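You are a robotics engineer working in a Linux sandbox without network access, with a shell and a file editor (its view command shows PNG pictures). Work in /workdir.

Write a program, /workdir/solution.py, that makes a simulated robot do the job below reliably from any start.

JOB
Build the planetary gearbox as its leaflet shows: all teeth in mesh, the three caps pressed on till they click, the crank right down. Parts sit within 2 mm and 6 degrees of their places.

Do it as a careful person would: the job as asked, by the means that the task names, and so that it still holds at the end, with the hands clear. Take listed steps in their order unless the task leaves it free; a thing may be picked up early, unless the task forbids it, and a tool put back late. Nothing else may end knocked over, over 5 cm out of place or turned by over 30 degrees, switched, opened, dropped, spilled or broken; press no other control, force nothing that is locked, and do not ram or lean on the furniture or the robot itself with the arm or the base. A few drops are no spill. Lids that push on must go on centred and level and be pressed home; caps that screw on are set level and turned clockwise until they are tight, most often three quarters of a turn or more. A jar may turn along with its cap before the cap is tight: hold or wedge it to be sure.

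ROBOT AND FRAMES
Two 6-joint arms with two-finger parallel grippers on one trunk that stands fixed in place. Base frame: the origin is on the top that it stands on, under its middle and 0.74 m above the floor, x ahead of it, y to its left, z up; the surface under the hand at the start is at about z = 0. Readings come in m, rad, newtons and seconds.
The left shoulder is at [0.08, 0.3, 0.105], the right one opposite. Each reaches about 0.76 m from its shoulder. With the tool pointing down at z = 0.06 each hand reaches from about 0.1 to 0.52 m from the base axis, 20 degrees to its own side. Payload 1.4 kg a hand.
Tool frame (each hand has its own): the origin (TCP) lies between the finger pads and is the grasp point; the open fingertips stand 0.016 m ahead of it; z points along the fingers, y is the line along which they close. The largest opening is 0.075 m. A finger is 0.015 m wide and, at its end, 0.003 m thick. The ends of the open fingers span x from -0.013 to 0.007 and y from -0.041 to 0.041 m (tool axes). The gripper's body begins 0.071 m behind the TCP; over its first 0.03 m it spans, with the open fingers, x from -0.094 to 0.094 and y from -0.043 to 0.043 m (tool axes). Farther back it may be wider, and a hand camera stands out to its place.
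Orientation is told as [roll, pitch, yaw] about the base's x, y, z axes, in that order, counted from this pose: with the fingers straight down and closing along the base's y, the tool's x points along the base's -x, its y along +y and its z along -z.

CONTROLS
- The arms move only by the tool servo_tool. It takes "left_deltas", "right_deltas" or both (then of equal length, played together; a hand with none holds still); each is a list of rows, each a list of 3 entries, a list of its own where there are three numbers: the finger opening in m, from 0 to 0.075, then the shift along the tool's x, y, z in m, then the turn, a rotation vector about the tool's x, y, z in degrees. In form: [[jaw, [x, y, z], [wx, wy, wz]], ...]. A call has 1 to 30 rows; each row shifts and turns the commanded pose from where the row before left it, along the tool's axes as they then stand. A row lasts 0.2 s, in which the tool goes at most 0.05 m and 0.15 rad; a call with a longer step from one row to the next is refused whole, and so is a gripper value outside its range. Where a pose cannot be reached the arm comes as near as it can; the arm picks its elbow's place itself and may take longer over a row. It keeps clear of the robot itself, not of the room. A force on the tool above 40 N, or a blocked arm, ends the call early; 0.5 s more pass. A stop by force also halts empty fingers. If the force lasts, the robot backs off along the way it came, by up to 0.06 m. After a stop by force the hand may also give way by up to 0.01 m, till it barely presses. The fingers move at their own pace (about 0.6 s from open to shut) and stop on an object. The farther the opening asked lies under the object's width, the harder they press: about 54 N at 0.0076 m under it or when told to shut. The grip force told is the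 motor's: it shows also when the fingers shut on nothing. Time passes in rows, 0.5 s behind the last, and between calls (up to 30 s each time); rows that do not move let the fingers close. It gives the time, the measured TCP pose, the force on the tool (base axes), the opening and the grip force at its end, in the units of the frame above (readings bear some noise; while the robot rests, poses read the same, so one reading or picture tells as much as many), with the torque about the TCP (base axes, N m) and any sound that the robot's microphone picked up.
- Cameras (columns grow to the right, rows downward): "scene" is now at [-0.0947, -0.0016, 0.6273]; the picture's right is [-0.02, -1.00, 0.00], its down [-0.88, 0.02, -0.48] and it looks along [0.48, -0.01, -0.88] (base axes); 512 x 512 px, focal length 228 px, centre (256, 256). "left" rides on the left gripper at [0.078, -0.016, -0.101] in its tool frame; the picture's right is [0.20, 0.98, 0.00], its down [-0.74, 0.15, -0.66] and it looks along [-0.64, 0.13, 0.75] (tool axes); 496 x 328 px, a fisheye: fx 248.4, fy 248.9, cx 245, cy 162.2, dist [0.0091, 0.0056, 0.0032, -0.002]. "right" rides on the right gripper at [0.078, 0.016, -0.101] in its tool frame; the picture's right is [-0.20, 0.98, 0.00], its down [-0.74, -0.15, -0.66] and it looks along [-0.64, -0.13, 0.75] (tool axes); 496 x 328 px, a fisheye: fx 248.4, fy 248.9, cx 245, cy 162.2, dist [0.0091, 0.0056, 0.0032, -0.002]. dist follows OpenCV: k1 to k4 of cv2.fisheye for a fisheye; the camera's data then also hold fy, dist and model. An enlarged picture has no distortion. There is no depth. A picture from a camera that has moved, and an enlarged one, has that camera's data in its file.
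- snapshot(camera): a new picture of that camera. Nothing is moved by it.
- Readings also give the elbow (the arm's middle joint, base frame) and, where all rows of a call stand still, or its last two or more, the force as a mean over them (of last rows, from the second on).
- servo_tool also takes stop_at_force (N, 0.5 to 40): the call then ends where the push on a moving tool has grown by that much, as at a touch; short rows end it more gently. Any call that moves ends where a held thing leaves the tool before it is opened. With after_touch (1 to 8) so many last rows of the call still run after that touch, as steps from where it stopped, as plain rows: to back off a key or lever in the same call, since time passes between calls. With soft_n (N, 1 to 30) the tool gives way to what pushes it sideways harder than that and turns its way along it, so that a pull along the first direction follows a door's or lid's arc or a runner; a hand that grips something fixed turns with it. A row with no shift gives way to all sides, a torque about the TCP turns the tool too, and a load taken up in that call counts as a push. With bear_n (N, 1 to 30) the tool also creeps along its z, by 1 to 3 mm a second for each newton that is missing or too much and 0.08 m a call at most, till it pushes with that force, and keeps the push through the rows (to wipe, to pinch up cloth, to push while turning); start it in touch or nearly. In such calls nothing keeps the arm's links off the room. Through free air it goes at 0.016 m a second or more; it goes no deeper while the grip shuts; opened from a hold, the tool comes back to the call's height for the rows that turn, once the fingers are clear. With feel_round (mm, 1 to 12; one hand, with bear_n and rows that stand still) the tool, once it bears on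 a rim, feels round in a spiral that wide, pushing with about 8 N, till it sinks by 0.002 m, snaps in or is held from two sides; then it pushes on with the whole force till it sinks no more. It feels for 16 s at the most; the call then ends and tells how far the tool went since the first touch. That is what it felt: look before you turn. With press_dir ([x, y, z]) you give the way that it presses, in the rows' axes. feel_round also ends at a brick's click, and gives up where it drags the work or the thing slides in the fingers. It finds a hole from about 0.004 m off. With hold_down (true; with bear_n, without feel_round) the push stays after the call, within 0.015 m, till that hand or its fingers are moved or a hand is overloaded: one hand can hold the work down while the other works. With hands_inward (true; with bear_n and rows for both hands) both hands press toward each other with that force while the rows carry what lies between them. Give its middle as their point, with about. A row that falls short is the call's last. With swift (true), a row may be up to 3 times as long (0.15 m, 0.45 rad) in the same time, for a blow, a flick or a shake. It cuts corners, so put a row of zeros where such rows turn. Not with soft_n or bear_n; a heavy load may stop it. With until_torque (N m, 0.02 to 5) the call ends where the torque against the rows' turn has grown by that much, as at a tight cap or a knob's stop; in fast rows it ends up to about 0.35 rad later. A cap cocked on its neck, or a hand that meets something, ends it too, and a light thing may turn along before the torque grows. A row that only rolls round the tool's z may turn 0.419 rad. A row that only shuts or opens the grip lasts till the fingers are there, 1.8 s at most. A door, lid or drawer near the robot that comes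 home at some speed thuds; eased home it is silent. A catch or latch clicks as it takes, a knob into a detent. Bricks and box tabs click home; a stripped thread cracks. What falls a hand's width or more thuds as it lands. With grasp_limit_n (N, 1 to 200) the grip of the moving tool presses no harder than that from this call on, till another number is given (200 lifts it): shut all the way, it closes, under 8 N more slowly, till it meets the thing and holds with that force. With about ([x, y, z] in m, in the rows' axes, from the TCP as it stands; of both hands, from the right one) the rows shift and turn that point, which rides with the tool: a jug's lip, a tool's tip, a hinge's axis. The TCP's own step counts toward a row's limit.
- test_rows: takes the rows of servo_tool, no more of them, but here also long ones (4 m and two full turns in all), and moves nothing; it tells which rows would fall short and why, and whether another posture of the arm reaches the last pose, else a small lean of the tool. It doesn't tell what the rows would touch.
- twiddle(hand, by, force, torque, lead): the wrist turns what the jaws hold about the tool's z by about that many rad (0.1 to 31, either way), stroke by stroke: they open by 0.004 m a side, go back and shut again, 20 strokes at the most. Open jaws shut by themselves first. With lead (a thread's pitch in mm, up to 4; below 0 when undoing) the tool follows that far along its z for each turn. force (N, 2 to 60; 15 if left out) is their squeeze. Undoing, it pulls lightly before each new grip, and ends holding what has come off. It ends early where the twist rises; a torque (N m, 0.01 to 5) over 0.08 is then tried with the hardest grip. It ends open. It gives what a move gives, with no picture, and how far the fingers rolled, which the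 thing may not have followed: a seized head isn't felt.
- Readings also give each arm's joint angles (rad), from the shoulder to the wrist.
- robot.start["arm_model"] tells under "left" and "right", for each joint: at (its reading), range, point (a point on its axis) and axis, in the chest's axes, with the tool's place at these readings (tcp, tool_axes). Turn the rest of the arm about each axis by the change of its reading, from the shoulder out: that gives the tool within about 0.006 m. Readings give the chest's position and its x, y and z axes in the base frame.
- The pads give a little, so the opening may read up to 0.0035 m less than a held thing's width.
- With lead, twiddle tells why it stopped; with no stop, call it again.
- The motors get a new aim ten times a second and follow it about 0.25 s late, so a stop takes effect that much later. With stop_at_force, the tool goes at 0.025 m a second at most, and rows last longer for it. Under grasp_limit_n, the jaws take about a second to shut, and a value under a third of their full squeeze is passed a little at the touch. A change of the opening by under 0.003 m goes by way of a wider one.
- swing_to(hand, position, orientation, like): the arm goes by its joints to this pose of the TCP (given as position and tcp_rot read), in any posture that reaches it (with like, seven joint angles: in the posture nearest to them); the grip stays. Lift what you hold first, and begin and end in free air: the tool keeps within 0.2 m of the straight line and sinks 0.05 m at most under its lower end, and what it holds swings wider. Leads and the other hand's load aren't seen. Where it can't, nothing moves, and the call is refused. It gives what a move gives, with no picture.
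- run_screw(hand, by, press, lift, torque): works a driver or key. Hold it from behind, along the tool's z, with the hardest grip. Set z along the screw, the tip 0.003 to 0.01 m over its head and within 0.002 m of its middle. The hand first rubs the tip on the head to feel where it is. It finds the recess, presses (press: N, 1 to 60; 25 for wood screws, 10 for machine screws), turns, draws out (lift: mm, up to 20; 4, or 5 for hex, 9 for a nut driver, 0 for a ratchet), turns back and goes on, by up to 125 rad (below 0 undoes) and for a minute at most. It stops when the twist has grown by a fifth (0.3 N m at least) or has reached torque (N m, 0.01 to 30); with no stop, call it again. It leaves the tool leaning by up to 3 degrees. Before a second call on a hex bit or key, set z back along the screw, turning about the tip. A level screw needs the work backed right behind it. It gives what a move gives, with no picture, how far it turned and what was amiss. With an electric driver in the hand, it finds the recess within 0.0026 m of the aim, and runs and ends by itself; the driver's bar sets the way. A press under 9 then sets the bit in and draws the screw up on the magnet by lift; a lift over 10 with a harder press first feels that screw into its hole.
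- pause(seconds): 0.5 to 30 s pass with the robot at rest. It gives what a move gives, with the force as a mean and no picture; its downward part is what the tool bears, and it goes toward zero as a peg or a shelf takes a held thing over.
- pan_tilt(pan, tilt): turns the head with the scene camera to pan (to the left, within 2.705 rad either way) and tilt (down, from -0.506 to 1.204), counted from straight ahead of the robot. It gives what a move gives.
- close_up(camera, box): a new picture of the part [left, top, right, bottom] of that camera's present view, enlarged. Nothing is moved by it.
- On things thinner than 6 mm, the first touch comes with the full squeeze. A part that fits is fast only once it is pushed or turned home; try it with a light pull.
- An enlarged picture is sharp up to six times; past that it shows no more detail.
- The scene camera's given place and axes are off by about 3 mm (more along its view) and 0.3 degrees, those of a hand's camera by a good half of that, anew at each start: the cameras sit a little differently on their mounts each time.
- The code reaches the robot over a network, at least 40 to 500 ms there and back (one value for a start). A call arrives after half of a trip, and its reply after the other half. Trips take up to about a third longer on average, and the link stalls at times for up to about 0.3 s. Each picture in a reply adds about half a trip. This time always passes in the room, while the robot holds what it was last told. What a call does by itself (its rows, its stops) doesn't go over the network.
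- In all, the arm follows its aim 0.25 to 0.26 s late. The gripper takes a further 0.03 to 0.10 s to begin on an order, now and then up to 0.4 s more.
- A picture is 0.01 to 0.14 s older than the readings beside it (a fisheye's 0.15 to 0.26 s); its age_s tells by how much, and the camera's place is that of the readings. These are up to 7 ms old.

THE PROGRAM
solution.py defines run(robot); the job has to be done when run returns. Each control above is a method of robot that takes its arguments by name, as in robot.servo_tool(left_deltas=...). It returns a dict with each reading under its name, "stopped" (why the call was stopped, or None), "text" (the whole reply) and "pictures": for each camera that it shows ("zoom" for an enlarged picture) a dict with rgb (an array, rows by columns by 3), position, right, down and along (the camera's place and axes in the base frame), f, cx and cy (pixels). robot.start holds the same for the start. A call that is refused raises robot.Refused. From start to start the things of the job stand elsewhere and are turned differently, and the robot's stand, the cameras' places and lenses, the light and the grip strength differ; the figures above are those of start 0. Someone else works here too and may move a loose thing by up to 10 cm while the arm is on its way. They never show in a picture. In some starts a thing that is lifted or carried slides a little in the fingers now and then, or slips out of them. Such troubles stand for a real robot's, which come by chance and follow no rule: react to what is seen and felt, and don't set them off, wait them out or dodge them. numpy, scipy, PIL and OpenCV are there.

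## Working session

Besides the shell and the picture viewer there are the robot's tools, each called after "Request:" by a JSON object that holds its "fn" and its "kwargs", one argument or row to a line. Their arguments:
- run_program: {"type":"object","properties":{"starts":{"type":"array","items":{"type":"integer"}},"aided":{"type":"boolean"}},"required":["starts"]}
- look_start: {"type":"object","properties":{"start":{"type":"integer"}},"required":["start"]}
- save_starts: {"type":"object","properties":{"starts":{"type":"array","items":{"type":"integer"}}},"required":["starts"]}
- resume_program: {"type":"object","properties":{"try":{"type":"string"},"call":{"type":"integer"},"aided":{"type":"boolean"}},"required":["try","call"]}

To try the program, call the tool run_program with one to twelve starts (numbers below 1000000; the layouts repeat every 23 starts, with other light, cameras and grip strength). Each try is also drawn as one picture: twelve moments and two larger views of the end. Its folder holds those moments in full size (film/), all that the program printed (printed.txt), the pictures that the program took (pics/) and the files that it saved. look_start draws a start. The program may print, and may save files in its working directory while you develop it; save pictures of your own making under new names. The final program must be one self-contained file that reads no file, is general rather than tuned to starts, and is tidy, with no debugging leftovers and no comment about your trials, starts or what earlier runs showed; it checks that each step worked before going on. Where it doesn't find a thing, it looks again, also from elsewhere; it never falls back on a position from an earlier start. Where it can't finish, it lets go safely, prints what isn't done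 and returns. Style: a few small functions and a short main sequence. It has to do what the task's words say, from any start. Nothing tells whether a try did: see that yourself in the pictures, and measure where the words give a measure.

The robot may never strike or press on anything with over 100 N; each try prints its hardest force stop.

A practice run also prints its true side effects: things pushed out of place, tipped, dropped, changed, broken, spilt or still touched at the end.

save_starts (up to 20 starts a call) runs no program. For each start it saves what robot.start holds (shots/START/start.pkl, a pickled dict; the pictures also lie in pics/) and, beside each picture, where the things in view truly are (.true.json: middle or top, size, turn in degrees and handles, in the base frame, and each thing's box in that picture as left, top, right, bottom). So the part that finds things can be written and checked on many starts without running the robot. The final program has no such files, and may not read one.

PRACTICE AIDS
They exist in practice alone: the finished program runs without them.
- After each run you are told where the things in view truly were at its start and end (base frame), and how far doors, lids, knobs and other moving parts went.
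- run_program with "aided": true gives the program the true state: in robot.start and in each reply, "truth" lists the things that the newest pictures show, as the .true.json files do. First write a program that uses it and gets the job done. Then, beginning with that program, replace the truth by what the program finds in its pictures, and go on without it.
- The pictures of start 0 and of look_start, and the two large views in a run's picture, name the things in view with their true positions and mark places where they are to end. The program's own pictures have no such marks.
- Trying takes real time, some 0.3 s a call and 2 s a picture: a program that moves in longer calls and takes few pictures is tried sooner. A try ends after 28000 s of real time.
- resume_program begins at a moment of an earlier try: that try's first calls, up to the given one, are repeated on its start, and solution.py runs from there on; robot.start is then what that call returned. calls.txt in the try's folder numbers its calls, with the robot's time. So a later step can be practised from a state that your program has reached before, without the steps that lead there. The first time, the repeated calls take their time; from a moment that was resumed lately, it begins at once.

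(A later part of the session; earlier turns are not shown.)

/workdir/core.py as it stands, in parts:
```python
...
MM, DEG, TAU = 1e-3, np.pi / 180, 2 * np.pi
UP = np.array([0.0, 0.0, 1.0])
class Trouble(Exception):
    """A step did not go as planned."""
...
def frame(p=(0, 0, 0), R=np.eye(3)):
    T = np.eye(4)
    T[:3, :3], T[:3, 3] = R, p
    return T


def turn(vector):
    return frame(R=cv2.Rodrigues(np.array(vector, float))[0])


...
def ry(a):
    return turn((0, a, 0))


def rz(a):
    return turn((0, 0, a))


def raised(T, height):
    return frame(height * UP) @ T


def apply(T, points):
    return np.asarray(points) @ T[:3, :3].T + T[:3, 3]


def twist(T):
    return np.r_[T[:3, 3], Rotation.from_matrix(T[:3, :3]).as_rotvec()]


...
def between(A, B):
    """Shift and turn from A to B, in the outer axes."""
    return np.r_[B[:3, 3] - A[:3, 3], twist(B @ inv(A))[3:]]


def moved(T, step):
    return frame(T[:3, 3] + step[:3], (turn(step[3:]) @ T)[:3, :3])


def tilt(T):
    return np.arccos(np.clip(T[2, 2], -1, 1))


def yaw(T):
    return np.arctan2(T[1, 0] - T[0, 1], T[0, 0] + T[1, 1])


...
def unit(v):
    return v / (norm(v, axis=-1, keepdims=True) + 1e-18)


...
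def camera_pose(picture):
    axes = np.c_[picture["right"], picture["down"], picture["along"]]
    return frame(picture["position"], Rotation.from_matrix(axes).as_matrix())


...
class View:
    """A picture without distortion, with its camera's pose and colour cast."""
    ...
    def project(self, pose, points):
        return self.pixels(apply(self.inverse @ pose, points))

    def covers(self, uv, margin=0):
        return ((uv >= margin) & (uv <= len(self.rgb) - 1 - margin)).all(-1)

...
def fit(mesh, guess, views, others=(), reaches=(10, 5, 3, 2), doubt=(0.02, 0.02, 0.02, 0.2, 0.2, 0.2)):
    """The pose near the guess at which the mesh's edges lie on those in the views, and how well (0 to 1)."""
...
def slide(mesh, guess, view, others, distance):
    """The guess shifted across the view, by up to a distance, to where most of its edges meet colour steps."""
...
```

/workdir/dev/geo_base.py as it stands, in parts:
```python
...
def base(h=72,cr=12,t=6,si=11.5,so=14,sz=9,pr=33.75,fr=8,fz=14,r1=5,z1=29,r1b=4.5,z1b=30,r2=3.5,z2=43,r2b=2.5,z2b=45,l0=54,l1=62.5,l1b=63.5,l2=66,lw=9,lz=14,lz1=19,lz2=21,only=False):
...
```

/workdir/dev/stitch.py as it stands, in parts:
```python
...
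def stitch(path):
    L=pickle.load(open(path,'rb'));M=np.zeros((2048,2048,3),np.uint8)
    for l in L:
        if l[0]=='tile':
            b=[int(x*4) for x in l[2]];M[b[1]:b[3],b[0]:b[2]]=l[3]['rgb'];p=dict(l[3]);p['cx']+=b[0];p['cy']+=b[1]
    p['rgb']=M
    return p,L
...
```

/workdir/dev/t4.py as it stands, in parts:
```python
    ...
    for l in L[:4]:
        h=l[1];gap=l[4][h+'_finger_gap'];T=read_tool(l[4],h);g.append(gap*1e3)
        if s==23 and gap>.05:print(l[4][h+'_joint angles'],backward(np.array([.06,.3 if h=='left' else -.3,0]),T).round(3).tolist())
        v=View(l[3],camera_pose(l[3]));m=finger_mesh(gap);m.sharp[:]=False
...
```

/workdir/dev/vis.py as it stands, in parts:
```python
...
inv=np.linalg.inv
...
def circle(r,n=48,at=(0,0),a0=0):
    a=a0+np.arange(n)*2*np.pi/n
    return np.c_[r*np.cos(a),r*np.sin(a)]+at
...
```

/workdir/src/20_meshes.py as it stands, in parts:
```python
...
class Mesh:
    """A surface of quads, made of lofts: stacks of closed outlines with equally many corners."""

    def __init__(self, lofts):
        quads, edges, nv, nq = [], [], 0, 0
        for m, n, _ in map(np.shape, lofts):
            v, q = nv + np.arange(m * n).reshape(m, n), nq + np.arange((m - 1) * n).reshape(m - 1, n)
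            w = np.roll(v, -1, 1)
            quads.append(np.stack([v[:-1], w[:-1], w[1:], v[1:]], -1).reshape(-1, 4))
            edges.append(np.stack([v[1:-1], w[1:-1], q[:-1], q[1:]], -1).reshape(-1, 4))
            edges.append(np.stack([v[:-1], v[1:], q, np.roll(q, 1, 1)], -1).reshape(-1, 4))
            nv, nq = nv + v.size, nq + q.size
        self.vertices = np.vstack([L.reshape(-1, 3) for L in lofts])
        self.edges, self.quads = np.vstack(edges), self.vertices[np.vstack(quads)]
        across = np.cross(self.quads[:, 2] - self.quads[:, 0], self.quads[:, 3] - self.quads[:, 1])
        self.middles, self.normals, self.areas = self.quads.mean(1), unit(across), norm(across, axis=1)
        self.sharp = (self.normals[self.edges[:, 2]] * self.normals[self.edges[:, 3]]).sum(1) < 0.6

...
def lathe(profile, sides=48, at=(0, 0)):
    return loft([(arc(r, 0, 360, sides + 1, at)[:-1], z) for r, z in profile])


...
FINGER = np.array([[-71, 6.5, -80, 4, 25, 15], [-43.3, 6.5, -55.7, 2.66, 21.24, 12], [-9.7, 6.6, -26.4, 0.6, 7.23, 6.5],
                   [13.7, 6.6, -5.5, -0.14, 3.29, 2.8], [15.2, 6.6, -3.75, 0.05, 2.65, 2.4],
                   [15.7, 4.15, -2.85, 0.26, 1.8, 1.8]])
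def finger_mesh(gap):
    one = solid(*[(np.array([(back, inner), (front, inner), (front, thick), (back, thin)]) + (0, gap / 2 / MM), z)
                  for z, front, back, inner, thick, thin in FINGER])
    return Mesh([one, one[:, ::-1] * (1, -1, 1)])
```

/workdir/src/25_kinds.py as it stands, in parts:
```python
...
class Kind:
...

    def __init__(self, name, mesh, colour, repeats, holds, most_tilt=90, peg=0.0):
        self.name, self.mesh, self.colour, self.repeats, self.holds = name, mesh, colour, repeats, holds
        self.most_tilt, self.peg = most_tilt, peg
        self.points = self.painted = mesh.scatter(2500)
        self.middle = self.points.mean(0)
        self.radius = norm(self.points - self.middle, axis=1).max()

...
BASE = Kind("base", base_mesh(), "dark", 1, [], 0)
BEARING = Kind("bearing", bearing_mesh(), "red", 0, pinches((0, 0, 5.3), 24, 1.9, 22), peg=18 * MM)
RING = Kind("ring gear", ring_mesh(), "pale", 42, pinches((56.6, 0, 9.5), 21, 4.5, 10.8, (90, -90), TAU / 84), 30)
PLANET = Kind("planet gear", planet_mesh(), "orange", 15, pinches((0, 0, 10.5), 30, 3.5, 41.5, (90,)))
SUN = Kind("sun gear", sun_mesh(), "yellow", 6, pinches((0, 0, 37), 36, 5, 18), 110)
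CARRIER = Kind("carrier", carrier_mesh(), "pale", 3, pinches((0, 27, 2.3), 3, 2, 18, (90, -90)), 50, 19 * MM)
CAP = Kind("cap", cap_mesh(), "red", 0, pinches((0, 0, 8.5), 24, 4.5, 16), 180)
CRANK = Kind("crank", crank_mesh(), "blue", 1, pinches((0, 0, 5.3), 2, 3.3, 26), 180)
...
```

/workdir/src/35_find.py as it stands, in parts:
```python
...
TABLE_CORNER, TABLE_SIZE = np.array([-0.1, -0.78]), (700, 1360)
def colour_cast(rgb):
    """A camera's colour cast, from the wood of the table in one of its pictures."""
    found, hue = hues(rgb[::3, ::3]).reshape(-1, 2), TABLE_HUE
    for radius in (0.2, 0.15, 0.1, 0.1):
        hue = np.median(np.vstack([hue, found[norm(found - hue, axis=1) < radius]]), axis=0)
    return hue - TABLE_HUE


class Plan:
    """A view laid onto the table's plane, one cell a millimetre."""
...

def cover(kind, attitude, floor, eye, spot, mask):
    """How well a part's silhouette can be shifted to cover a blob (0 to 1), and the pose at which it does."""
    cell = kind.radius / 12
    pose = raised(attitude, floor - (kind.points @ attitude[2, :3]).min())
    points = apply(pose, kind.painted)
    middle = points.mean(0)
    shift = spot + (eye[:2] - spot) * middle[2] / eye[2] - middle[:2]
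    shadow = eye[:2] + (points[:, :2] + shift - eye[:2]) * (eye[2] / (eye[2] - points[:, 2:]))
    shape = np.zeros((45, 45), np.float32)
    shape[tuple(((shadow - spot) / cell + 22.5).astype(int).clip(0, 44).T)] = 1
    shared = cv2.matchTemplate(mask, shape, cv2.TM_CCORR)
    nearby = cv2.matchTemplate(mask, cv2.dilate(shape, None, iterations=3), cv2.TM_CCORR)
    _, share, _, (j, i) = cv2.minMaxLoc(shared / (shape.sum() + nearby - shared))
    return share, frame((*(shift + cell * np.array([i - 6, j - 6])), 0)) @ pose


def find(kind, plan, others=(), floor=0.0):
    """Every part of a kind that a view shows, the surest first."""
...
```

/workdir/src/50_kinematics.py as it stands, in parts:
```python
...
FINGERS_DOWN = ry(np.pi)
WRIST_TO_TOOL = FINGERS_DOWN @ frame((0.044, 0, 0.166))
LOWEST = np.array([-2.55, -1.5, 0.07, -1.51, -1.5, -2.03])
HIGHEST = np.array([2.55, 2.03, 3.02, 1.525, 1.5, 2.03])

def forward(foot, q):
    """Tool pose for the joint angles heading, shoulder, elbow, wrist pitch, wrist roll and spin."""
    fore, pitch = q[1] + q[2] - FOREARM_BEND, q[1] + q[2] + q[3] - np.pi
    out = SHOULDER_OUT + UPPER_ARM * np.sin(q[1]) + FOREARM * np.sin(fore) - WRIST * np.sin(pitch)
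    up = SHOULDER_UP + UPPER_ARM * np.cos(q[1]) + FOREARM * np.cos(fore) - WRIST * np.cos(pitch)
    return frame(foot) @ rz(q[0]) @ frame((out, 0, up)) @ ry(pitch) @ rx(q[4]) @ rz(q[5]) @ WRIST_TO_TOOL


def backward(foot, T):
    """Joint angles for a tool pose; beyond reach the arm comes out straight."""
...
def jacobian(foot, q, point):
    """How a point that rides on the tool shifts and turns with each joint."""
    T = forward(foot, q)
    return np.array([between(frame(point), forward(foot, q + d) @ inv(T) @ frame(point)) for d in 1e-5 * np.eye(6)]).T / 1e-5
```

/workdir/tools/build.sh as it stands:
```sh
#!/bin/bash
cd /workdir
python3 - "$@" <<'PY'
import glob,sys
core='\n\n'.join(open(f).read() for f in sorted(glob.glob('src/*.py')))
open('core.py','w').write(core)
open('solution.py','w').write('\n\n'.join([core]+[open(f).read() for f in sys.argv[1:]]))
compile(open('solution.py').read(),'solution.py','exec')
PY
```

```bash
cd /workdir && python3 - <<'E'
s=open('src/20_meshes.py').read()
s=s.replace("def __init__(self, lofts):","def __init__(self, lofts, creases=True):")
s=s.replace("self.sharp = (self.normals[self.edges[:, 2]] * self.normals[self.edges[:, 3]]).sum(1) < 0.6","self.sharp = creases & ((self.normals[self.edges[:, 2]] * self.normals[self.edges[:, 3]]).sum(1) < 0.6)")
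s=s.replace("return Mesh([one, one[:, ::-1] * (1, -1, 1)])","return Mesh([one, one[:, ::-1] * (1, -1, 1)], creases=False)")
open('src/20_meshes.py','w').write(s)
s=open('src/50_kinematics.py').read()
s=s.replace("LOWEST = np.array([-2.55, -1.5, 0.07,","LOWEST = np.array([-2.55, -1.5, 0.42,").replace("3.02, 1.525,","3.02, 1.51,")
open('src/50_kinematics.py','w').write(s)
s=open('src/25_kinds.py').read()
s=s.replace("most_tilt=90, peg=0.0):","most_tilt=90, peg=0.0, rest_tilt=0.0):").replace("self.most_tilt, self.peg = most_tilt, peg","self.most_tilt, self.peg, self.rest_tilt = most_tilt, peg, rest_tilt")
s=s.replace("36, 5, 18), 110)","36, 5, 18), 110, rest_tilt=28 * DEG)")
s+='''

class Part:
    """A part where it was last seen. Its floor is the height on which it is known to lie flat, if any."""

    def __init__(self, kind, pose, floor=None):
        self.kind, self.pose, self.floor = kind, pose, floor

    @property
    def points(self):
        return apply(self.pose, self.kind.points)

    @property
    def middle(self):
        return apply(self.pose, self.kind.middle)
'''
open('src/25_kinds.py','w').write(s)
E
cat > src/55_arm.py <<'E'
# ---------------------------------------------------------------- moving an arm

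OPEN, TRAVEL_HEIGHT = 0.075, 0.1
SLIDING_LAG = np.array([4, 10, 8, 4.5, 6, 6]) * 1e-3
STICKING_LAG = np.array([7, 14, 13, 8, 9, 9]) * 1e-3


def clearance(tool, width, opening, points):
    """How far the fingers, moving between two openings, and the gripper's body stay from the points."""
    x, y, z = apply(inv(tool), points).T / MM
    front, back, inner, outer = (np.interp(z, FINGER[:, 0], FINGER[:, k]) for k in (1, 2, 3, 4))
    fingers = [x - front, 0.74 * (back - x), width / 2 / MM + inner - abs(y), abs(y) - opening / 2 / MM - outer, z - 16]
    body = [abs(x) - 94, abs(y) - 55, z + 71]
    return np.max(fingers, 0).min(initial=99) * MM, np.max(body, 0).min(initial=99) * MM


class Arm:
    """One arm with its hand camera. It learns the offsets of its joints' readings and of their aims."""

    def __init__(self, robot, side):
        self.robot, self.side, self.sign = robot, side, 1 if side == "left" else -1
        self.foot, self.offset, self.bias = np.array([0.06, 0.3 * self.sign, 0]), np.zeros(6), np.zeros(6)
        self.note(robot.start)
        self.aim, self.jaw, self.lens = self.q, OPEN, robot.start["pictures"][side]
        self.mount, self.cast = inv(self.tool) @ camera_pose(self.lens), colour_cast(self.lens["rgb"])
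        J = jacobian(self.foot, self.q, self.tool[:3, 3]) / np.repeat([6 * MM, 0.05], 3)[:, None]
        self.first_doubt = self.doubt = inv(J.T @ J + np.eye(6) / 0.05**2)

    @property
    def tool(self):
        return forward(self.foot, self.q + self.offset)

    def note(self, reply):
        angles = np.delete(reply[self.side + "_joint angles"], 2) - (0, 0, 0, 0, TAU / 4, 0)
        self.q = angles * (-self.sign, 1, 1, 1, self.sign, self.sign)
        self.gap, self.reply = reply[self.side + "_finger_gap"], reply

    def solve(self, tool):
        return backward(self.foot, tool) - self.offset

    def joints(self, tool):
        """Joint readings for a tool pose, with the fingers leaning outward if the reach asks for it."""
        axis = unit(np.cross(tool[:3, 3] - self.foot, UP))
        for lean in np.arange(0, 45) * DEG:
            q = self.solve(moved(tool, np.r_[0, 0, 0, lean * axis]))
            if q[2] > LOWEST[2] and q[3] < HIGHEST[3]:
                break
        return q.clip(LOWEST, HIGHEST)

    def play(self, aims, **options):
        """Sends the joints through a series of aims."""
        rows = []
        for a, b in zip([self.aim, *aims], aims):
            step = between(forward(self.foot, a), forward(self.foot, b))
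            count = int(max(norm(step[:3]) / 0.045, norm(step[3:]) / 0.14)) + 2
            poses = [forward(self.foot, q) for q in np.linspace(a, b, count)]
            steps = [twist(inv(A) @ B) for A, B in zip(poses, poses[1:])]
            rows += [[float(self.jaw), s[:3].tolist(), (s[3:] / DEG).tolist()] for s in steps]
        self.aim = aims[-1]
        for k in range(0, len(rows), 30):
            self.note(self.robot.servo_tool(**{self.side + "_deltas": rows[k:k + 30]}, **options))
            if self.reply["stopped"] or "out of reach" in self.reply["text"]:
                self.aim, self.bias = self.q, np.zeros(6)
                raise Trouble(f"the {self.side} arm stopped: {self.reply['stopped'] or 'out of reach'}")

    def follow(self, poses, free=True):
        """Goes through the poses, each joint's aim leading by what its friction holds back."""
        start, path = self.q, np.array([self.joints(T) for T in poses])
        way = ((path - np.vstack([[start] * 3, path])[:-3]) / 2e-3).clip(-1, 1)
        lag = (way[-1] * (self.aim - self.bias - start)).clip(SLIDING_LAG, STICKING_LAG)
        self.play([*(path + self.bias + way * lag), path[-1] + self.bias + way[-1] * lag])
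        if free:
            self.bias = self.bias + 0.2 * (self.aim - self.q - way[-1] * SLIDING_LAG - self.bias) * (abs(self.q - start) > 8e-3)

    def move(self, goal, pace=0.015, free=True):
        step = between(self.tool, goal)
        count = int(max(norm(step[:3]) / pace, norm(step[3:]) / 0.1)) + 1
        self.follow([moved(self.tool, step * t) for t in np.sin(np.linspace(0, TAU / 4, count + 1)[1:])**2], free)

    def settle(self, goal, tolerance):
        """Moves to a pose and corrects until the readings are within the tolerance."""
        for _ in range(5):
            self.move(goal)
            if norm(between(self.tool, goal)[:3]) < tolerance:
                break

    def rise(self):
        if self.tool[2, 3] < TRAVEL_HEIGHT - 5 * MM:
            self.move(overhead(self.tool))

    def polar(self, tool):
        """Bearing, distance and height of a pose from the foot, with the hand's lean and spin."""
        x, y, z = tool[:3, 3] - self.foot
        hand = rz(-np.arctan2(y, x)) @ tool @ FINGERS_DOWN
        return np.r_[np.arctan2(y, x), np.hypot(x, y), z, twist(hand @ rz(-yaw(hand)))[3:], yaw(hand)]

    def sweep(self, goal, obstacles):
        """Swings round the foot to a pose, on a path that bulges away from the obstacles."""
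        first, last = self.polar(self.tool), self.polar(goal)
        count = int(max(abs(last - first) / (0.08, 0.025, 0.025, 0.08, 0.08, 0.08, 0.1))) + 2
        shares = np.sin(np.linspace(0, TAU / 4, count + 1)[1:, None])**2
        options = []
        for bulge in (0, -0.03, 0.03, -0.06, 0.06, -0.1, 0.1):
            way = first + shares * (last - first) + bulge * np.sin(np.pi * shares) * np.eye(7)[1]
            poses = [rz(w[0]) @ frame((w[1], 0, w[2])) @ turn(w[3:6]) @ rz(w[6]) @ FINGERS_DOWN for w in way]
            room = np.array([min(clearance(forward(self.foot, self.joints(T) + self.offset), 0, self.jaw, obstacles))
                             for T in poses])
            options.append((np.square((0.02 - room).clip(0)).sum(), poses))
            if options[-1][0] == 0:
                break
        self.follow(min(options, key=lambda option: option[0])[1])

    def set_jaw(self, opening):
        self.jaw = np.clip(opening, 0, OPEN)
        self.play([self.q + self.bias] * 3)

    def picture(self, points, margin):
        """An enlarged picture of the points from the hand camera."""
        seen = apply(inv(self.tool @ self.mount), points)
        angle = np.arctan2(norm(seen[:, :2], axis=1), seen[:, 2])[:, None]
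        uv = self.lens["f"] * angle * unit(seen[:, :2]) + (self.lens["cx"], self.lens["cy"])
        limit = np.array(self.lens["rgb"].shape[1::-1])
        low, high = uv.min(0).clip(0, limit), uv.max(0).clip(0, limit)
        half = np.clip(max(high - low) / 2 + self.lens["f"] * margin / norm(seen.mean(0)), 38, 125)
        middle = ((low + high) / 2).clip(half, limit - half)
        return self.robot.close_up(camera=self.side, box=np.r_[middle - half, middle + half].tolist())["pictures"]["zoom"]

    def look(self, points, margin):
        return View(self.picture(points, margin), self.tool @ self.mount, self.cast)

    def fingers(self):
        return finger_mesh(self.gap), self.tool

    def find_own_fingers(self):
        """Corrects the camera's place on the hand by where it sees the fingers."""
        mesh, tool = self.fingers()
        view = self.look(apply(tool, mesh.vertices[mesh.vertices[:, 2] > -0.02]), 12 * MM)
        found = fit(mesh, slide(mesh, tool, view, (), 8 * MM), [view], (), (14, 8, 5, 3, 2), np.repeat([3e-3, 3e-4], 3))
        if found.score > 0.4:
            self.mount = inv(found.pose) @ view.pose
        return found.score > 0.4

    def level_by(self, part):
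        """Learns joint offsets from a part just seen that is known to lie flat; gives the correction of all just seen."""
        before = self.tool
        miss = np.r_[part.floor - part.pose[2, 3], np.cross(part.pose[:3, 2], UP)[:2]]
        noise = np.diag(np.square([8 * MM if part.floor else MM, *[3e-3 + 0.1 * MM / part.kind.radius] * 2]))
        H, doubt = jacobian(self.foot, self.q + self.offset, part.pose[:3, 3])[2:5], self.doubt + 0.03 * self.first_doubt
        trust = inv(H @ doubt @ H.T + noise)
        if miss @ trust @ miss < 50:
            gain = doubt @ H.T @ trust
            self.offset, doubt = self.offset + gain @ miss, 0.97 * (doubt - gain @ H @ doubt)
        self.doubt = doubt
        return self.tool @ inv(before)


def overhead(tool):
    return raised(tool, max(0, TRAVEL_HEIGHT - tool[2, 3]))
E
cat > src/60_bench.py <<'E'
# ---------------------------------------------------------------- what is known of the bench

PARKING = [{"left": (0.9, 0.4, 1.25), "right": (-2.3, 0.4, 1.25)},
           {"left": (2.2, 0.4, 1.25), "right": (-1.2, -0.5, 2.0)},
           {"left": (1.2, -0.5, 2.0), "right": (0.3, 0.1, 1.45)}]


def column(x, y, radius, height):
    return lathe([(radius, z) for z in range(0, height + 1, 10)], 24, (x, y)).reshape(-1, 3)


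ROBOT_POINTS = np.vstack([column(0, 0, 52, 20), column(0, 0, 30, 350),
                          *[column(60, y, 45, 150) for y in (300, -300)]])


class Bench:
    """The arms, the base with the parts fitted so far, the loose parts, and what else is in the way."""

    def __init__(self, robot):
        self.robot, self.arms = robot, [Arm(robot, "left"), Arm(robot, "right")]
        self.base, self.fitted, self.loose, self.pegs = None, [], [], []
        self.clutter, self.vacant = np.zeros((0, 3)), None

    def assembly(self):
        return [self.base, *self.fitted]

    def obstacles(self, but=None):
        parts = [part for part in self.assembly() + self.loose if part and part is not but]
        return np.vstack([ROBOT_POINTS, self.clutter, *[part.points for part in parts]])

    def travel(self, arm, goal):
        points = self.obstacles()
        arm.rise()
        arm.sweep(goal, points[points[:, 2] > 0.065])

    def park(self, arm, variant=0):
        q = np.r_[PARKING[variant][arm.side], 1.45, 0, 0]
        if abs(q - arm.q).max() > 0.15:
            self.travel(arm, forward(arm.foot, q + arm.offset))

    def approach(self, arm, tool):
        """Brings one arm above a pose, with the other out of its way."""
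        self.park(self.arms[arm is self.arms[0]])
        self.travel(arm, overhead(tool))

    def panorama(self):
        """The table as the scene camera sees it, put together from enlarged tiles."""
        whole = self.robot.start["pictures"]["scene"]
        view, size = View(whole, camera_pose(whole)), len(whole["rgb"])
        uv = view.project(frame(), np.mgrid[-0.04:0.56:0.02, -0.72:0.48:0.02, 0:1].reshape(3, -1).T)
        rgb = np.zeros((4 * size, 4 * size, 3), np.uint8)
        for i, j in np.unique(uv[view.covers(uv)] * 4 // size, axis=0).astype(int) * size:
            tile = self.robot.close_up(camera="scene", box=[int(v) // 4 for v in (i, j, i + size, j + size)])["pictures"]["zoom"]
            rgb[j:j + size, i:i + size] = tile["rgb"]
            whole = dict(tile, rgb=rgb, cx=tile["cx"] + i, cy=tile["cy"] + j)
        return View(whole, camera_pose(whole), colour_cast(rgb))

    def survey(self, wanted, variant=0):
        """Parks the arms and finds the base and the wanted kinds of part with the scene camera."""
        for arm in self.arms:
            self.park(arm, variant)
        self.read(Plan(self.panorama()), wanted)

    def read(self, plan, wanted):
        bases = find(BASE, plan)
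        if not bases:
            raise Trouble("the base is not to be seen")
        found = bases[0].pose
        self.base = self.base or Part(BASE, found, 0.0)
        self.put_base(frame((*found[:2, 3], 0)) @ rz(yaw(found)))
        self.loose = []
        for kind in dict.fromkeys(wanted):
            parts = [lying(kind, raised(f.pose, -found[2, 3]), plan.view) for f in find(kind, plan, floor=kind.peg) if f.score > 0.6]
            self.loose += [part for part in parts if self.is_new(part)][:wanted.count(kind)]
        self.pegs += [part.middle for part in self.loose if part.floor]
        self.map_clutter(plan)

    def is_new(self, part):
        twins = [other for other in self.fitted + self.loose if other.kind.colour == part.kind.colour and other.kind is not RING]
        return norm(part.middle - self.base.middle) < 0.56 and all(norm((part.middle - o.middle)[:2]) > 0.013 for o in twins)

    def map_clutter(self, plan):
        """Takes what is neither wood nor a known part for an obstacle; the leaflets rise from their edges."""
        other = np.uint8(plan.seen & ~plan.masks["wood"])
        eye = plan.view.pose[:3, 3]
        for points in (part.points[::5] for part in self.assembly() + self.loose):
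            for i, j in (shadow(points, eye) - TABLE_CORNER) / MM:
                cv2.circle(other, (int(j), int(i)), 10, 0, -1)
        other = cv2.morphologyEx(cv2.morphologyEx(other, cv2.MORPH_OPEN, np.ones((5, 5))), cv2.MORPH_CLOSE, np.ones((9, 9)))
        self.vacant = cv2.distanceTransform(np.uint8(plan.seen & (other == 0)), cv2.DIST_L2, 5) * MM
        _, labels, boxes, _ = cv2.connectedComponentsWithStats(other)
        leaflet = (boxes[:, 4] > 5000) & (boxes[:, 1] * MM + TABLE_CORNER[0] > 0.3)
        heights = np.where(leaflet[labels], 2.0 * np.cumsum(leaflet[labels], 0), 30 * other)[::4, ::4] * MM
        self.clutter = np.c_[np.argwhere(heights) * 4 * MM + TABLE_CORNER, heights[heights > 0].clip(0, 0.27)]

    def put_base(self, pose):
        change = pose @ inv(self.base.pose)
        for part in self.assembly():
            part.pose = change @ part.pose

    def screens(self, arm, part, also=()):
        """What may hide a part from a hand camera."""
        near = self.assembly() if norm(part.middle - self.base.middle) < 0.2 else []
        return [arm.fingers()] + [(other.kind.mesh, other.pose) for other in [*also, *near] if other is not part]

    def track(self, arm, part, views, within, also=()):
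        """Where a part is in the hand camera's views, given that it is about where it was."""
        mesh, screens = part.kind.mesh, self.screens(arm, part, also)
        found = fit(mesh, slide(mesh, part.pose, views[0], screens, within), views, screens)
        if found.score < 0.45:
            raise Trouble(f"the {part.kind.name} is not where it was")
        return found.pose


def lying(kind, pose, view):
    """A part as the scene camera found it, set flat on the table or on its peg if that fits as well."""
    flat = frame(apply(pose, kind.middle)) @ rz(yaw(pose)) @ frame(-kind.middle)
    found = fit(kind.mesh, flat, [view], (), (3, 2), (0.01, 0.01, 0.01, 1e-3, 1e-3, 0.1))
    if tilt(pose) > 4 * DEG and (kind is not CAP or found.score < 0.75):
        return Part(kind, pose)
    floor = kind.peg if found.pose[2, 3] > kind.peg / 2 else 0.0
    if abs(found.pose[2, 3] - floor) > 11 * MM:
        return Part(kind, found.pose)
    return Part(kind, frame((*found.pose[:2, 3], floor)) @ rz(yaw(found.pose)), floor)
E
python3 - <<'E'
s=open('/workdir/src/35_find.py').read()
s=s.replace("""    shadow = eye[:2] + (points[:, :2] + shift - eye[:2]) * (eye[2] / (eye[2] - points[:, 2:]))
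""","").replace("((shadow - spot) / cell + 22.5)","((shadow(points + (*shift, 0), eye) - spot) / cell + 22.5)")
s=s.replace("def cover(",'''def shadow(points, eye):
    """Where the rays from a camera through the points meet the table."""
    return eye[:2] + (points[:, :2] - eye[:2]) * (eye[2] / (eye[2] - points[:, 2:]))


def cover(''')
open('/workdir/src/35_find.py','w').write(s)
E
cat > src/70_plan.py <<'E'
# ---------------------------------------------------------------- choosing an arm and a grasp

Grasp = namedtuple("Grasp", "pose width cost")
Move = namedtuple("Move", "cost arm grasp goal")
SPREAD, RELEASE = 12 * MM, 6 * MM
JOINT_MARGIN = np.array([0.05, 0.05, 0.15, 0.03, 0.1, 0.15])
BODY_CORNERS = np.array([(x, y, -71) for x in (-94, 94) for y in (-45, 45)]) * MM


def grasps(part):
    """Tool poses, in a part's axes, that hold it with the hand coming from above."""
    for (point, heading, depth, width) in part.kind.holds:
        upright = frame(point * MM) @ rz(heading)
        if abs((part.pose @ upright)[2, 1]) > 0.35:
            continue
        for lean in np.arange(-180, 180, 10 if tilt(part.pose) < 1 else 5) * DEG:
            tip = np.array([1 - 3 * np.sin(2 * lean), 0, 15.7 - depth + 2.5 * abs(np.sin(2 * lean))]) * MM
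            pose = upright @ ry(lean) @ FINGERS_DOWN @ frame(-tip)
            if (part.pose @ pose)[2, 2] < -0.7:
                hidden = apply(inv(pose), part.kind.middle)[0] < -0.024
                yield Grasp(pose, width * MM, 8 * np.sin(lean)**2 + 2 * hidden)


def strain(arm, tool, width, opening, headroom, obstacles):
    """How awkward it is to work at a tool pose; infinite if joints or obstacles forbid it."""
    low = arm.solve(tool)
    for q in (low, arm.solve(raised(tool, headroom))):
        if (q < LOWEST + JOINT_MARGIN).any() or (q > HIGHEST - JOINT_MARGIN).any():
            return np.inf
    fingers, body = clearance(tool, width, opening, obstacles)
    body = min(body, apply(tool, BODY_CORNERS)[:, 2].min() - 12 * MM)
    if fingers < 0 or body < 6 * MM:
        return np.inf
    return (max(0, 2 - fingers / (3 * MM))**2 + max(0, 2 - body / 0.015)**2 + 4 * max(0, 0.9 - low[2])
            + (low[5] / 1.8)**4 + 2 * (1 - tool[2, 2]**2) + 20 * tool[2, 1]**2)


def nearby(points, pose):
    return points[norm(points[:, :2] - pose[:2, 3], axis=1) < 0.11 + points[:, 2].clip(0, 0.15)]


def ways_to_take(bench, part):
    points, options = nearby(bench.obstacles(part), part.pose), list(grasps(part))
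    moves = [Move(g.cost + strain(arm, part.pose @ g.pose, g.width, g.width + SPREAD, 0.012, points)
                  + 0.5 * min(1, 3 * norm(twist(inv(arm.tool) @ overhead(part.pose @ g.pose)))), arm, g, None)
             for arm in bench.arms for g in options]
    return sorted((move for move in moves if move.cost < np.inf), key=lambda move: move.cost)


def direct_move(bench, part, step):
    """The best way to take a part and put it in its place with one grasp, if there is one."""
    goals, best, known = step.places(bench), Move(np.inf, None, None, None), {}
    points = nearby(bench.obstacles(part), goals[0])
    for cost, arm, grasp, _ in ways_to_take(bench, part):
        for goal in goals if cost < best.cost else ():
            tool = raised(goal, step.let_go) @ grasp.pose
            key = arm, tuple(np.round(tool[:3], 2).flat)
            if key not in known:
                known[key] = 1.5 * strain(arm, tool, grasp.width, grasp.width + RELEASE, step.entry - step.let_go + 3 * MM, points)
            if cost + known[key] < best.cost:
                best = Move(cost + known[key], arm, grasp, goal)
    return best if best.arm else None


def vacant_spots(bench, part, arm):
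    """Free places on the table for a part, within reach of this arm and of the one nearest to the base."""
    cells = np.argwhere(bench.vacant[::20, ::20] > part.kind.radius + 0.012) * 20 * MM + TABLE_CORNER
    room = KDTree(bench.obstacles(part)[:, :2]).query(cells)[0] - part.kind.radius
    for peg in bench.pegs:
        room = np.minimum(room, norm(cells - peg[:2], axis=1) - 0.09 - part.kind.radius)
    fitter = min(bench.arms, key=lambda a: abs(norm(a.foot - bench.base.middle) - 0.3))
    cost = 0.2 * norm(cells - part.middle[:2], axis=1) + 2 * (0.04 - room).clip(0)
    cost += sum((abs(norm(cells - a.foot[:2], axis=1) - 0.3) - 0.08).clip(0) for a in (arm, fitter))
    return [cells[k] for k in np.argsort(cost) if room[k] > 0.01][:16:2]


def put_down_attitude(kind, grasp):
    """The part's attitude nearest to its resting one that the hand can lean to, and how far off that is."""
    poses = [ry(lean * DEG) @ FINGERS_DOWN @ inv(grasp.pose) for lean in sorted(range(-45, 46), key=abs)]
    return min(((round(abs(tilt(T) - kind.rest_tilt) / DEG), T) for T in poses), key=lambda option: option[0])


def detour_move(bench, part, step):
    """The best way to put a part down elsewhere, or more upright, so that it can be taken anew."""
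    kind, points, moves = part.kind, bench.obstacles(part), []
    takes = [(move, *put_down_attitude(kind, move.grasp)) for move in ways_to_take(bench, part)]
    takes.sort(key=lambda take: take[0].cost + take[1])
    for arm in bench.arms:
        for spot in vacant_spots(bench, part, arm):
            near = nearby(points, frame((*spot, 0)))
            for (cost, _, grasp, _), amiss, attitude in [take for take in takes if take[0].arm is arm][:4]:
                rest = frame(-np.r_[apply(attitude, kind.middle)[:2], apply(attitude, kind.mesh.vertices)[:, 2].min()]) @ attitude
                for goal in (frame((*spot, 0)) @ rz(k * TAU / 12) @ rest for k in range(12)):
                    down = strain(arm, goal @ grasp.pose, grasp.width, grasp.width + SPREAD, 0.012, near)
                    moves.append(Move(cost + amiss + down, arm, grasp, goal))
    moves = sorted((move for move in moves if move.cost < np.inf), key=lambda move: move.cost)
    for move in [moves[int(k)] for k in np.unique(np.geomspace(1, len(moves) or 1, 14).astype(int)) - 1 if moves]:
        if direct_move(bench, Part(kind, move.goal), step, part):
            return move
    if moves and tilt(part.pose) > 45 * DEG:
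        return moves[0]
    raise Trouble(f"no way to bring the {kind.name} to its place")
E
python3 - <<'E'
s=open('/workdir/src/70_plan.py').read()
s=s.replace("def ways_to_take(bench, part):\n    points, options = nearby(bench.obstacles(part), part.pose), list(grasps(part))","def ways_to_take(bench, part, obstacles):\n    points, options = nearby(obstacles, part.pose), list(grasps(part))")
s=s.replace("def direct_move(bench, part, step):","def direct_move(bench, part, step, obstacles):").replace("points = nearby(bench.obstacles(part), goals[0])\n    for cost, arm, grasp, _ in ways_to_take(bench, part):","points = nearby(obstacles, goals[0])\n    for cost, arm, grasp, _ in ways_to_take(bench, part, obstacles):")
s=s.replace("for move in ways_to_take(bench, part)]","for move in ways_to_take(bench, part, points)]").replace("Part(kind, move.goal), step, part)","Part(kind, move.goal), step, points)")
open('/workdir/src/70_plan.py','w').write(s)
E
cat > src/65_steps.py <<'E'
# ---------------------------------------------------------------- the leaflet's steps

POSTS = [frame(apply(rz(TAU / 4 + k * TAU / 3), (33.75 * MM, 0, 0))) for k in range(3)]


def bearing_of(pose):
    return np.arctan2(pose[1, 3], pose[0, 3])


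class Step:
    """One part to fit: the height of its place, that at which it first meets anything, and that at which it is let go."""

    def __init__(self, kind, height, entry, let_go=0.0, post=frame()):
        self.kind, self.entry, self.let_go, self.seat = kind, entry * MM, let_go * MM, raised(post, height * MM)

    def places(self, bench):
        """All poses in which the part sits right, its teeth in the gaps of those already fitted."""
        def fitted(kind):
            return [inv(bench.base.pose) @ part.pose for part in bench.fitted if part.kind is kind]

        seat, count = self.seat, self.kind.repeats or 24
        if self.kind is PLANET:
            ring = fitted(RING)[0]
            outward = bearing_of(seat - ring)
            seat = seat @ rz(outward + (42 * (yaw(ring) - outward) + np.pi) / 15)
        elif self.kind is SUN:
            phases = [27 * bearing_of(planet) - 15 * yaw(planet) for planet in fitted(PLANET)]
            seat, count = seat @ rz(np.angle(np.exp(1j * np.array(phases)).sum()) / 12), 12
        elif self.kind is CRANK:
            sun = fitted(SUN)[0]
            seat, count = frame((*apply(sun, 0.05 * UP)[:2], 0)) @ seat @ rz(yaw(sun)), 6
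        return [bench.base.pose @ seat @ rz(k * TAU / count) for k in range(count)]

    def nearest_place(self, bench, pose):
        return min(self.places(bench), key=lambda place: abs(yaw(inv(place) @ pose)))


STEPS = [Step(BEARING, 8.5, 2.8), Step(RING, 16, 6.1), *[Step(PLANET, 16, 29, 7.5, post) for post in POSTS],
         Step(SUN, 9, 14.2), Step(CARRIER, 31, 32, 0.5), *[Step(CAP, 35.5, 9.5, 0, post) for post in POSTS],
         Step(CRANK, 51, 12)]
E
tools/build.sh
cat > dev/t5.py <<'E'
from common import *
class R:pass
for s in map(int,sys.argv[1:]):
    r=R();r.start=pickle.load(open(f'shots/{s%23}/start.pkl','rb'));b=Bench(r)
    p,L=stitch(f'runs/008_start{s}/log.pkl');v=View(p,camera_pose(p),colour_cast(p['rgb']))
    b.read(Plan(v),[st.kind for st in STEPS]);print(s,len(b.loose),len(b.clutter),[p.kind.name for p in b.loose if p.floor is None],b.arms[0].cast,b.arms[1].cast)
    o=[];t0=time.time()
    for st in STEPS:
        part=[p for p in b.loose if p.kind is st.kind][0]
        for k in range(3):
            m=direct_move(b,part,st,b.obstacles(part));d=not m
            if d:m=detour_move(b,part,st)
            a=m.arm;o.append('%s%s %s c%.1f l%.0f s%.0f/%.0f'%('>'*d,st.kind.name[:4],a.side[0],m.cost,180-tilt(m.grasp.pose)/DEG,a.solve(part.pose@m.grasp.pose)[5]/DEG,a.solve(m.goal@m.grasp.pose)[5]/DEG)+(' t%.0f %s'%(tilt(m.goal)/DEG,m.goal[:2,3]) if d else ''))
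            part.pose=m.goal
            if not d:break
        b.loose.remove(part);b.fitted.append(part)
    print(' | '.join(o),'%.0fs'%(time.time()-t0))
E
export OMP_NUM_THREADS=1; python3 dev/t5.py 23 24 26 27 > tmp/o1 2>&1 & python3 dev/t5.py 29 31 32 33 > tmp/o2 2>&1; wait; cat tmp/o1 tmp/o2
```

```text
23 11 16624 ['sun gear'] [0.05 0.09] [0.03 0.1 ]
bear r c4.5 l10 s-7/-36 | ring l c0.2 l0 s16/-6 | plan r c1.5 l0 s-41/-50 | plan l c0.5 l0 s51/-6 | plan l c1.4 l0 s36/-56 | sun  r c1.9 l20 s-15/30 | carr r c4.0 l10 s11/46 | cap r c1.3 l0 s-37/-2 | cap l c2.6 l20 s32/-27 | cap l c1.5 l0 s-60/-6 | cran r c2.0 l10 s-46/-8 2s
24 11 14339 ['cap'] [0.06 0.1 ] [0.02 0.09]
bear l c4.3 l20 s-10/-27 | ring l c0.4 l0 s4/62 | plan l c1.3 l10 s59/18 | plan l c0.4 l0 s-5/-35 | plan l c2.3 l20 s6/59 | sun  r c0.5 l0 s-48/-12 | carr r c3.9 l0 s5/-3 | cap r c1.3 l0 s-27/1 | cap l c1.5 l0 s-59/11 | cap l c1.8 l0 s29/-5 | cran l c1.0 l0 s2/-10 2s
26 11 16265 ['sun gear'] [-0.03  0.01] [0.07 0.03]
bear r c4.7 l20 s79/-10 | ring r c0.3 l0 s-32/0 | plan r c1.1 l10 s8/-11 | plan r c1.0 l0 s-44/-61 | plan r c0.7 l0 s-44/43 | >sun  r c23.4 l85 s-21/20 t40 [ 0.29 -0.59] | sun  r c5.1 l40 s19/-48 | carr r c3.6 l0 s26/-7 | cap r c1.4 l0 s53/6 | cap r c1.5 l0 s-3/-2 | cap r c2.6 l0 s-81/-2 | cran r c1.1 l0 s-60/-8 2s
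27 11 16673 ['sun gear'] [0.05 0.09] [0.03 0.07]
bear r c4.4 l20 s-2/-53 | ring r c0.4 l0 s-40/-2 | plan r c0.7 l0 s3/1 | plan r c1.1 l0 s-38/-57 | plan r c2.4 l0 s-69/47 | >sun  r c34.2 l95 s-15/-3 t50 [ 0.25 -0.59] | sun  r c8.0 l50 s-3/-52 | carr r c3.9 l10 s41/-4 | cap r c1.1 l0 s-22/-4 | cap r c1.6 l0 s69/0 | cap r c1.4 l0 s2/2 | cran r c0.8 l0 s1/20 2s
29 11 15936 [] [0.02 0.  ] [0.06 0.02]
bear r c4.4 l20 s-43/-12 | ring r c0.3 l0 s-32/-10 | plan r c0.7 l0 s-14/-4 | plan r c1.2 l0 s-9/-64 | plan r c0.7 l0 s-57/41 | sun  r c0.5 l0 s-4/7 | carr r c3.8 l0 s34/-9 | cap r c1.6 l0 s54/4 | cap r c1.2 l0 s-25/-4 | cap r c1.3 l0 s-18/-5 | cran r c1.9 l10 s-75/-11 2s
31 11 15575 [] [ 0.02 -0.01] [0.03 0.01]
bear r c4.3 l20 s53/-48 | ring r c0.3 l0 s-27/19 | plan r c1.1 l10 s-1/58 | plan r c0.9 l0 s-2/8 | plan r c1.2 l10 s-36/-37 | sun  r c0.2 l0 s12/12 | carr r c3.8 l0 s37/-36 | cap r c1.7 l0 s72/6 | cap r c1.0 l0 s1/13 | cap r c2.3 l0 s-79/3 | cran r c2.0 l10 s15/-15 2s
32 11 18734 ['ring gear'] [0.02 0.06] [0.04 0.1 ]
bear r c7.6 l30 s-2/-29 | ring l c0.3 l0 s26/10 | plan r c1.2 l10 s65/-39 | plan l c0.8 l0 s8/25 | plan r c2.2 l10 s62/1 | sun  r c0.3 l0 s33/5 | carr r c3.6 l0 s4/-40 | cap r c1.4 l0 s-6/-1 | cap r c1.2 l0 s-35/-2 | cap r c1.5 l0 s-35/-54 | cran r c0.7 l0 s-24/5 2s
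33 11 15631 ['sun gear'] [0.03 0.06] [0.06 0.11]
bear l c4.1 l20 s7/-8 | ring l c0.1 l0 s5/-5 | plan l c0.9 l0 s-55/-72 | plan l c0.4 l0 s-3/45 | plan l c1.0 l10 s3/-11 | >sun  r c19.0 l80 s-41/-42 t35 [ 0.15 -0.07] | sun  r c1.2 l10 s-23/-7 | carr r c3.7 l0 s-6/-6 | cap l c1.3 l0 s32/1 | cap l c1.2 l0 s30/-2 | cap l c2.9 l10 s-52/-21 | cran r c1.0 l0 s3/20 3s
```

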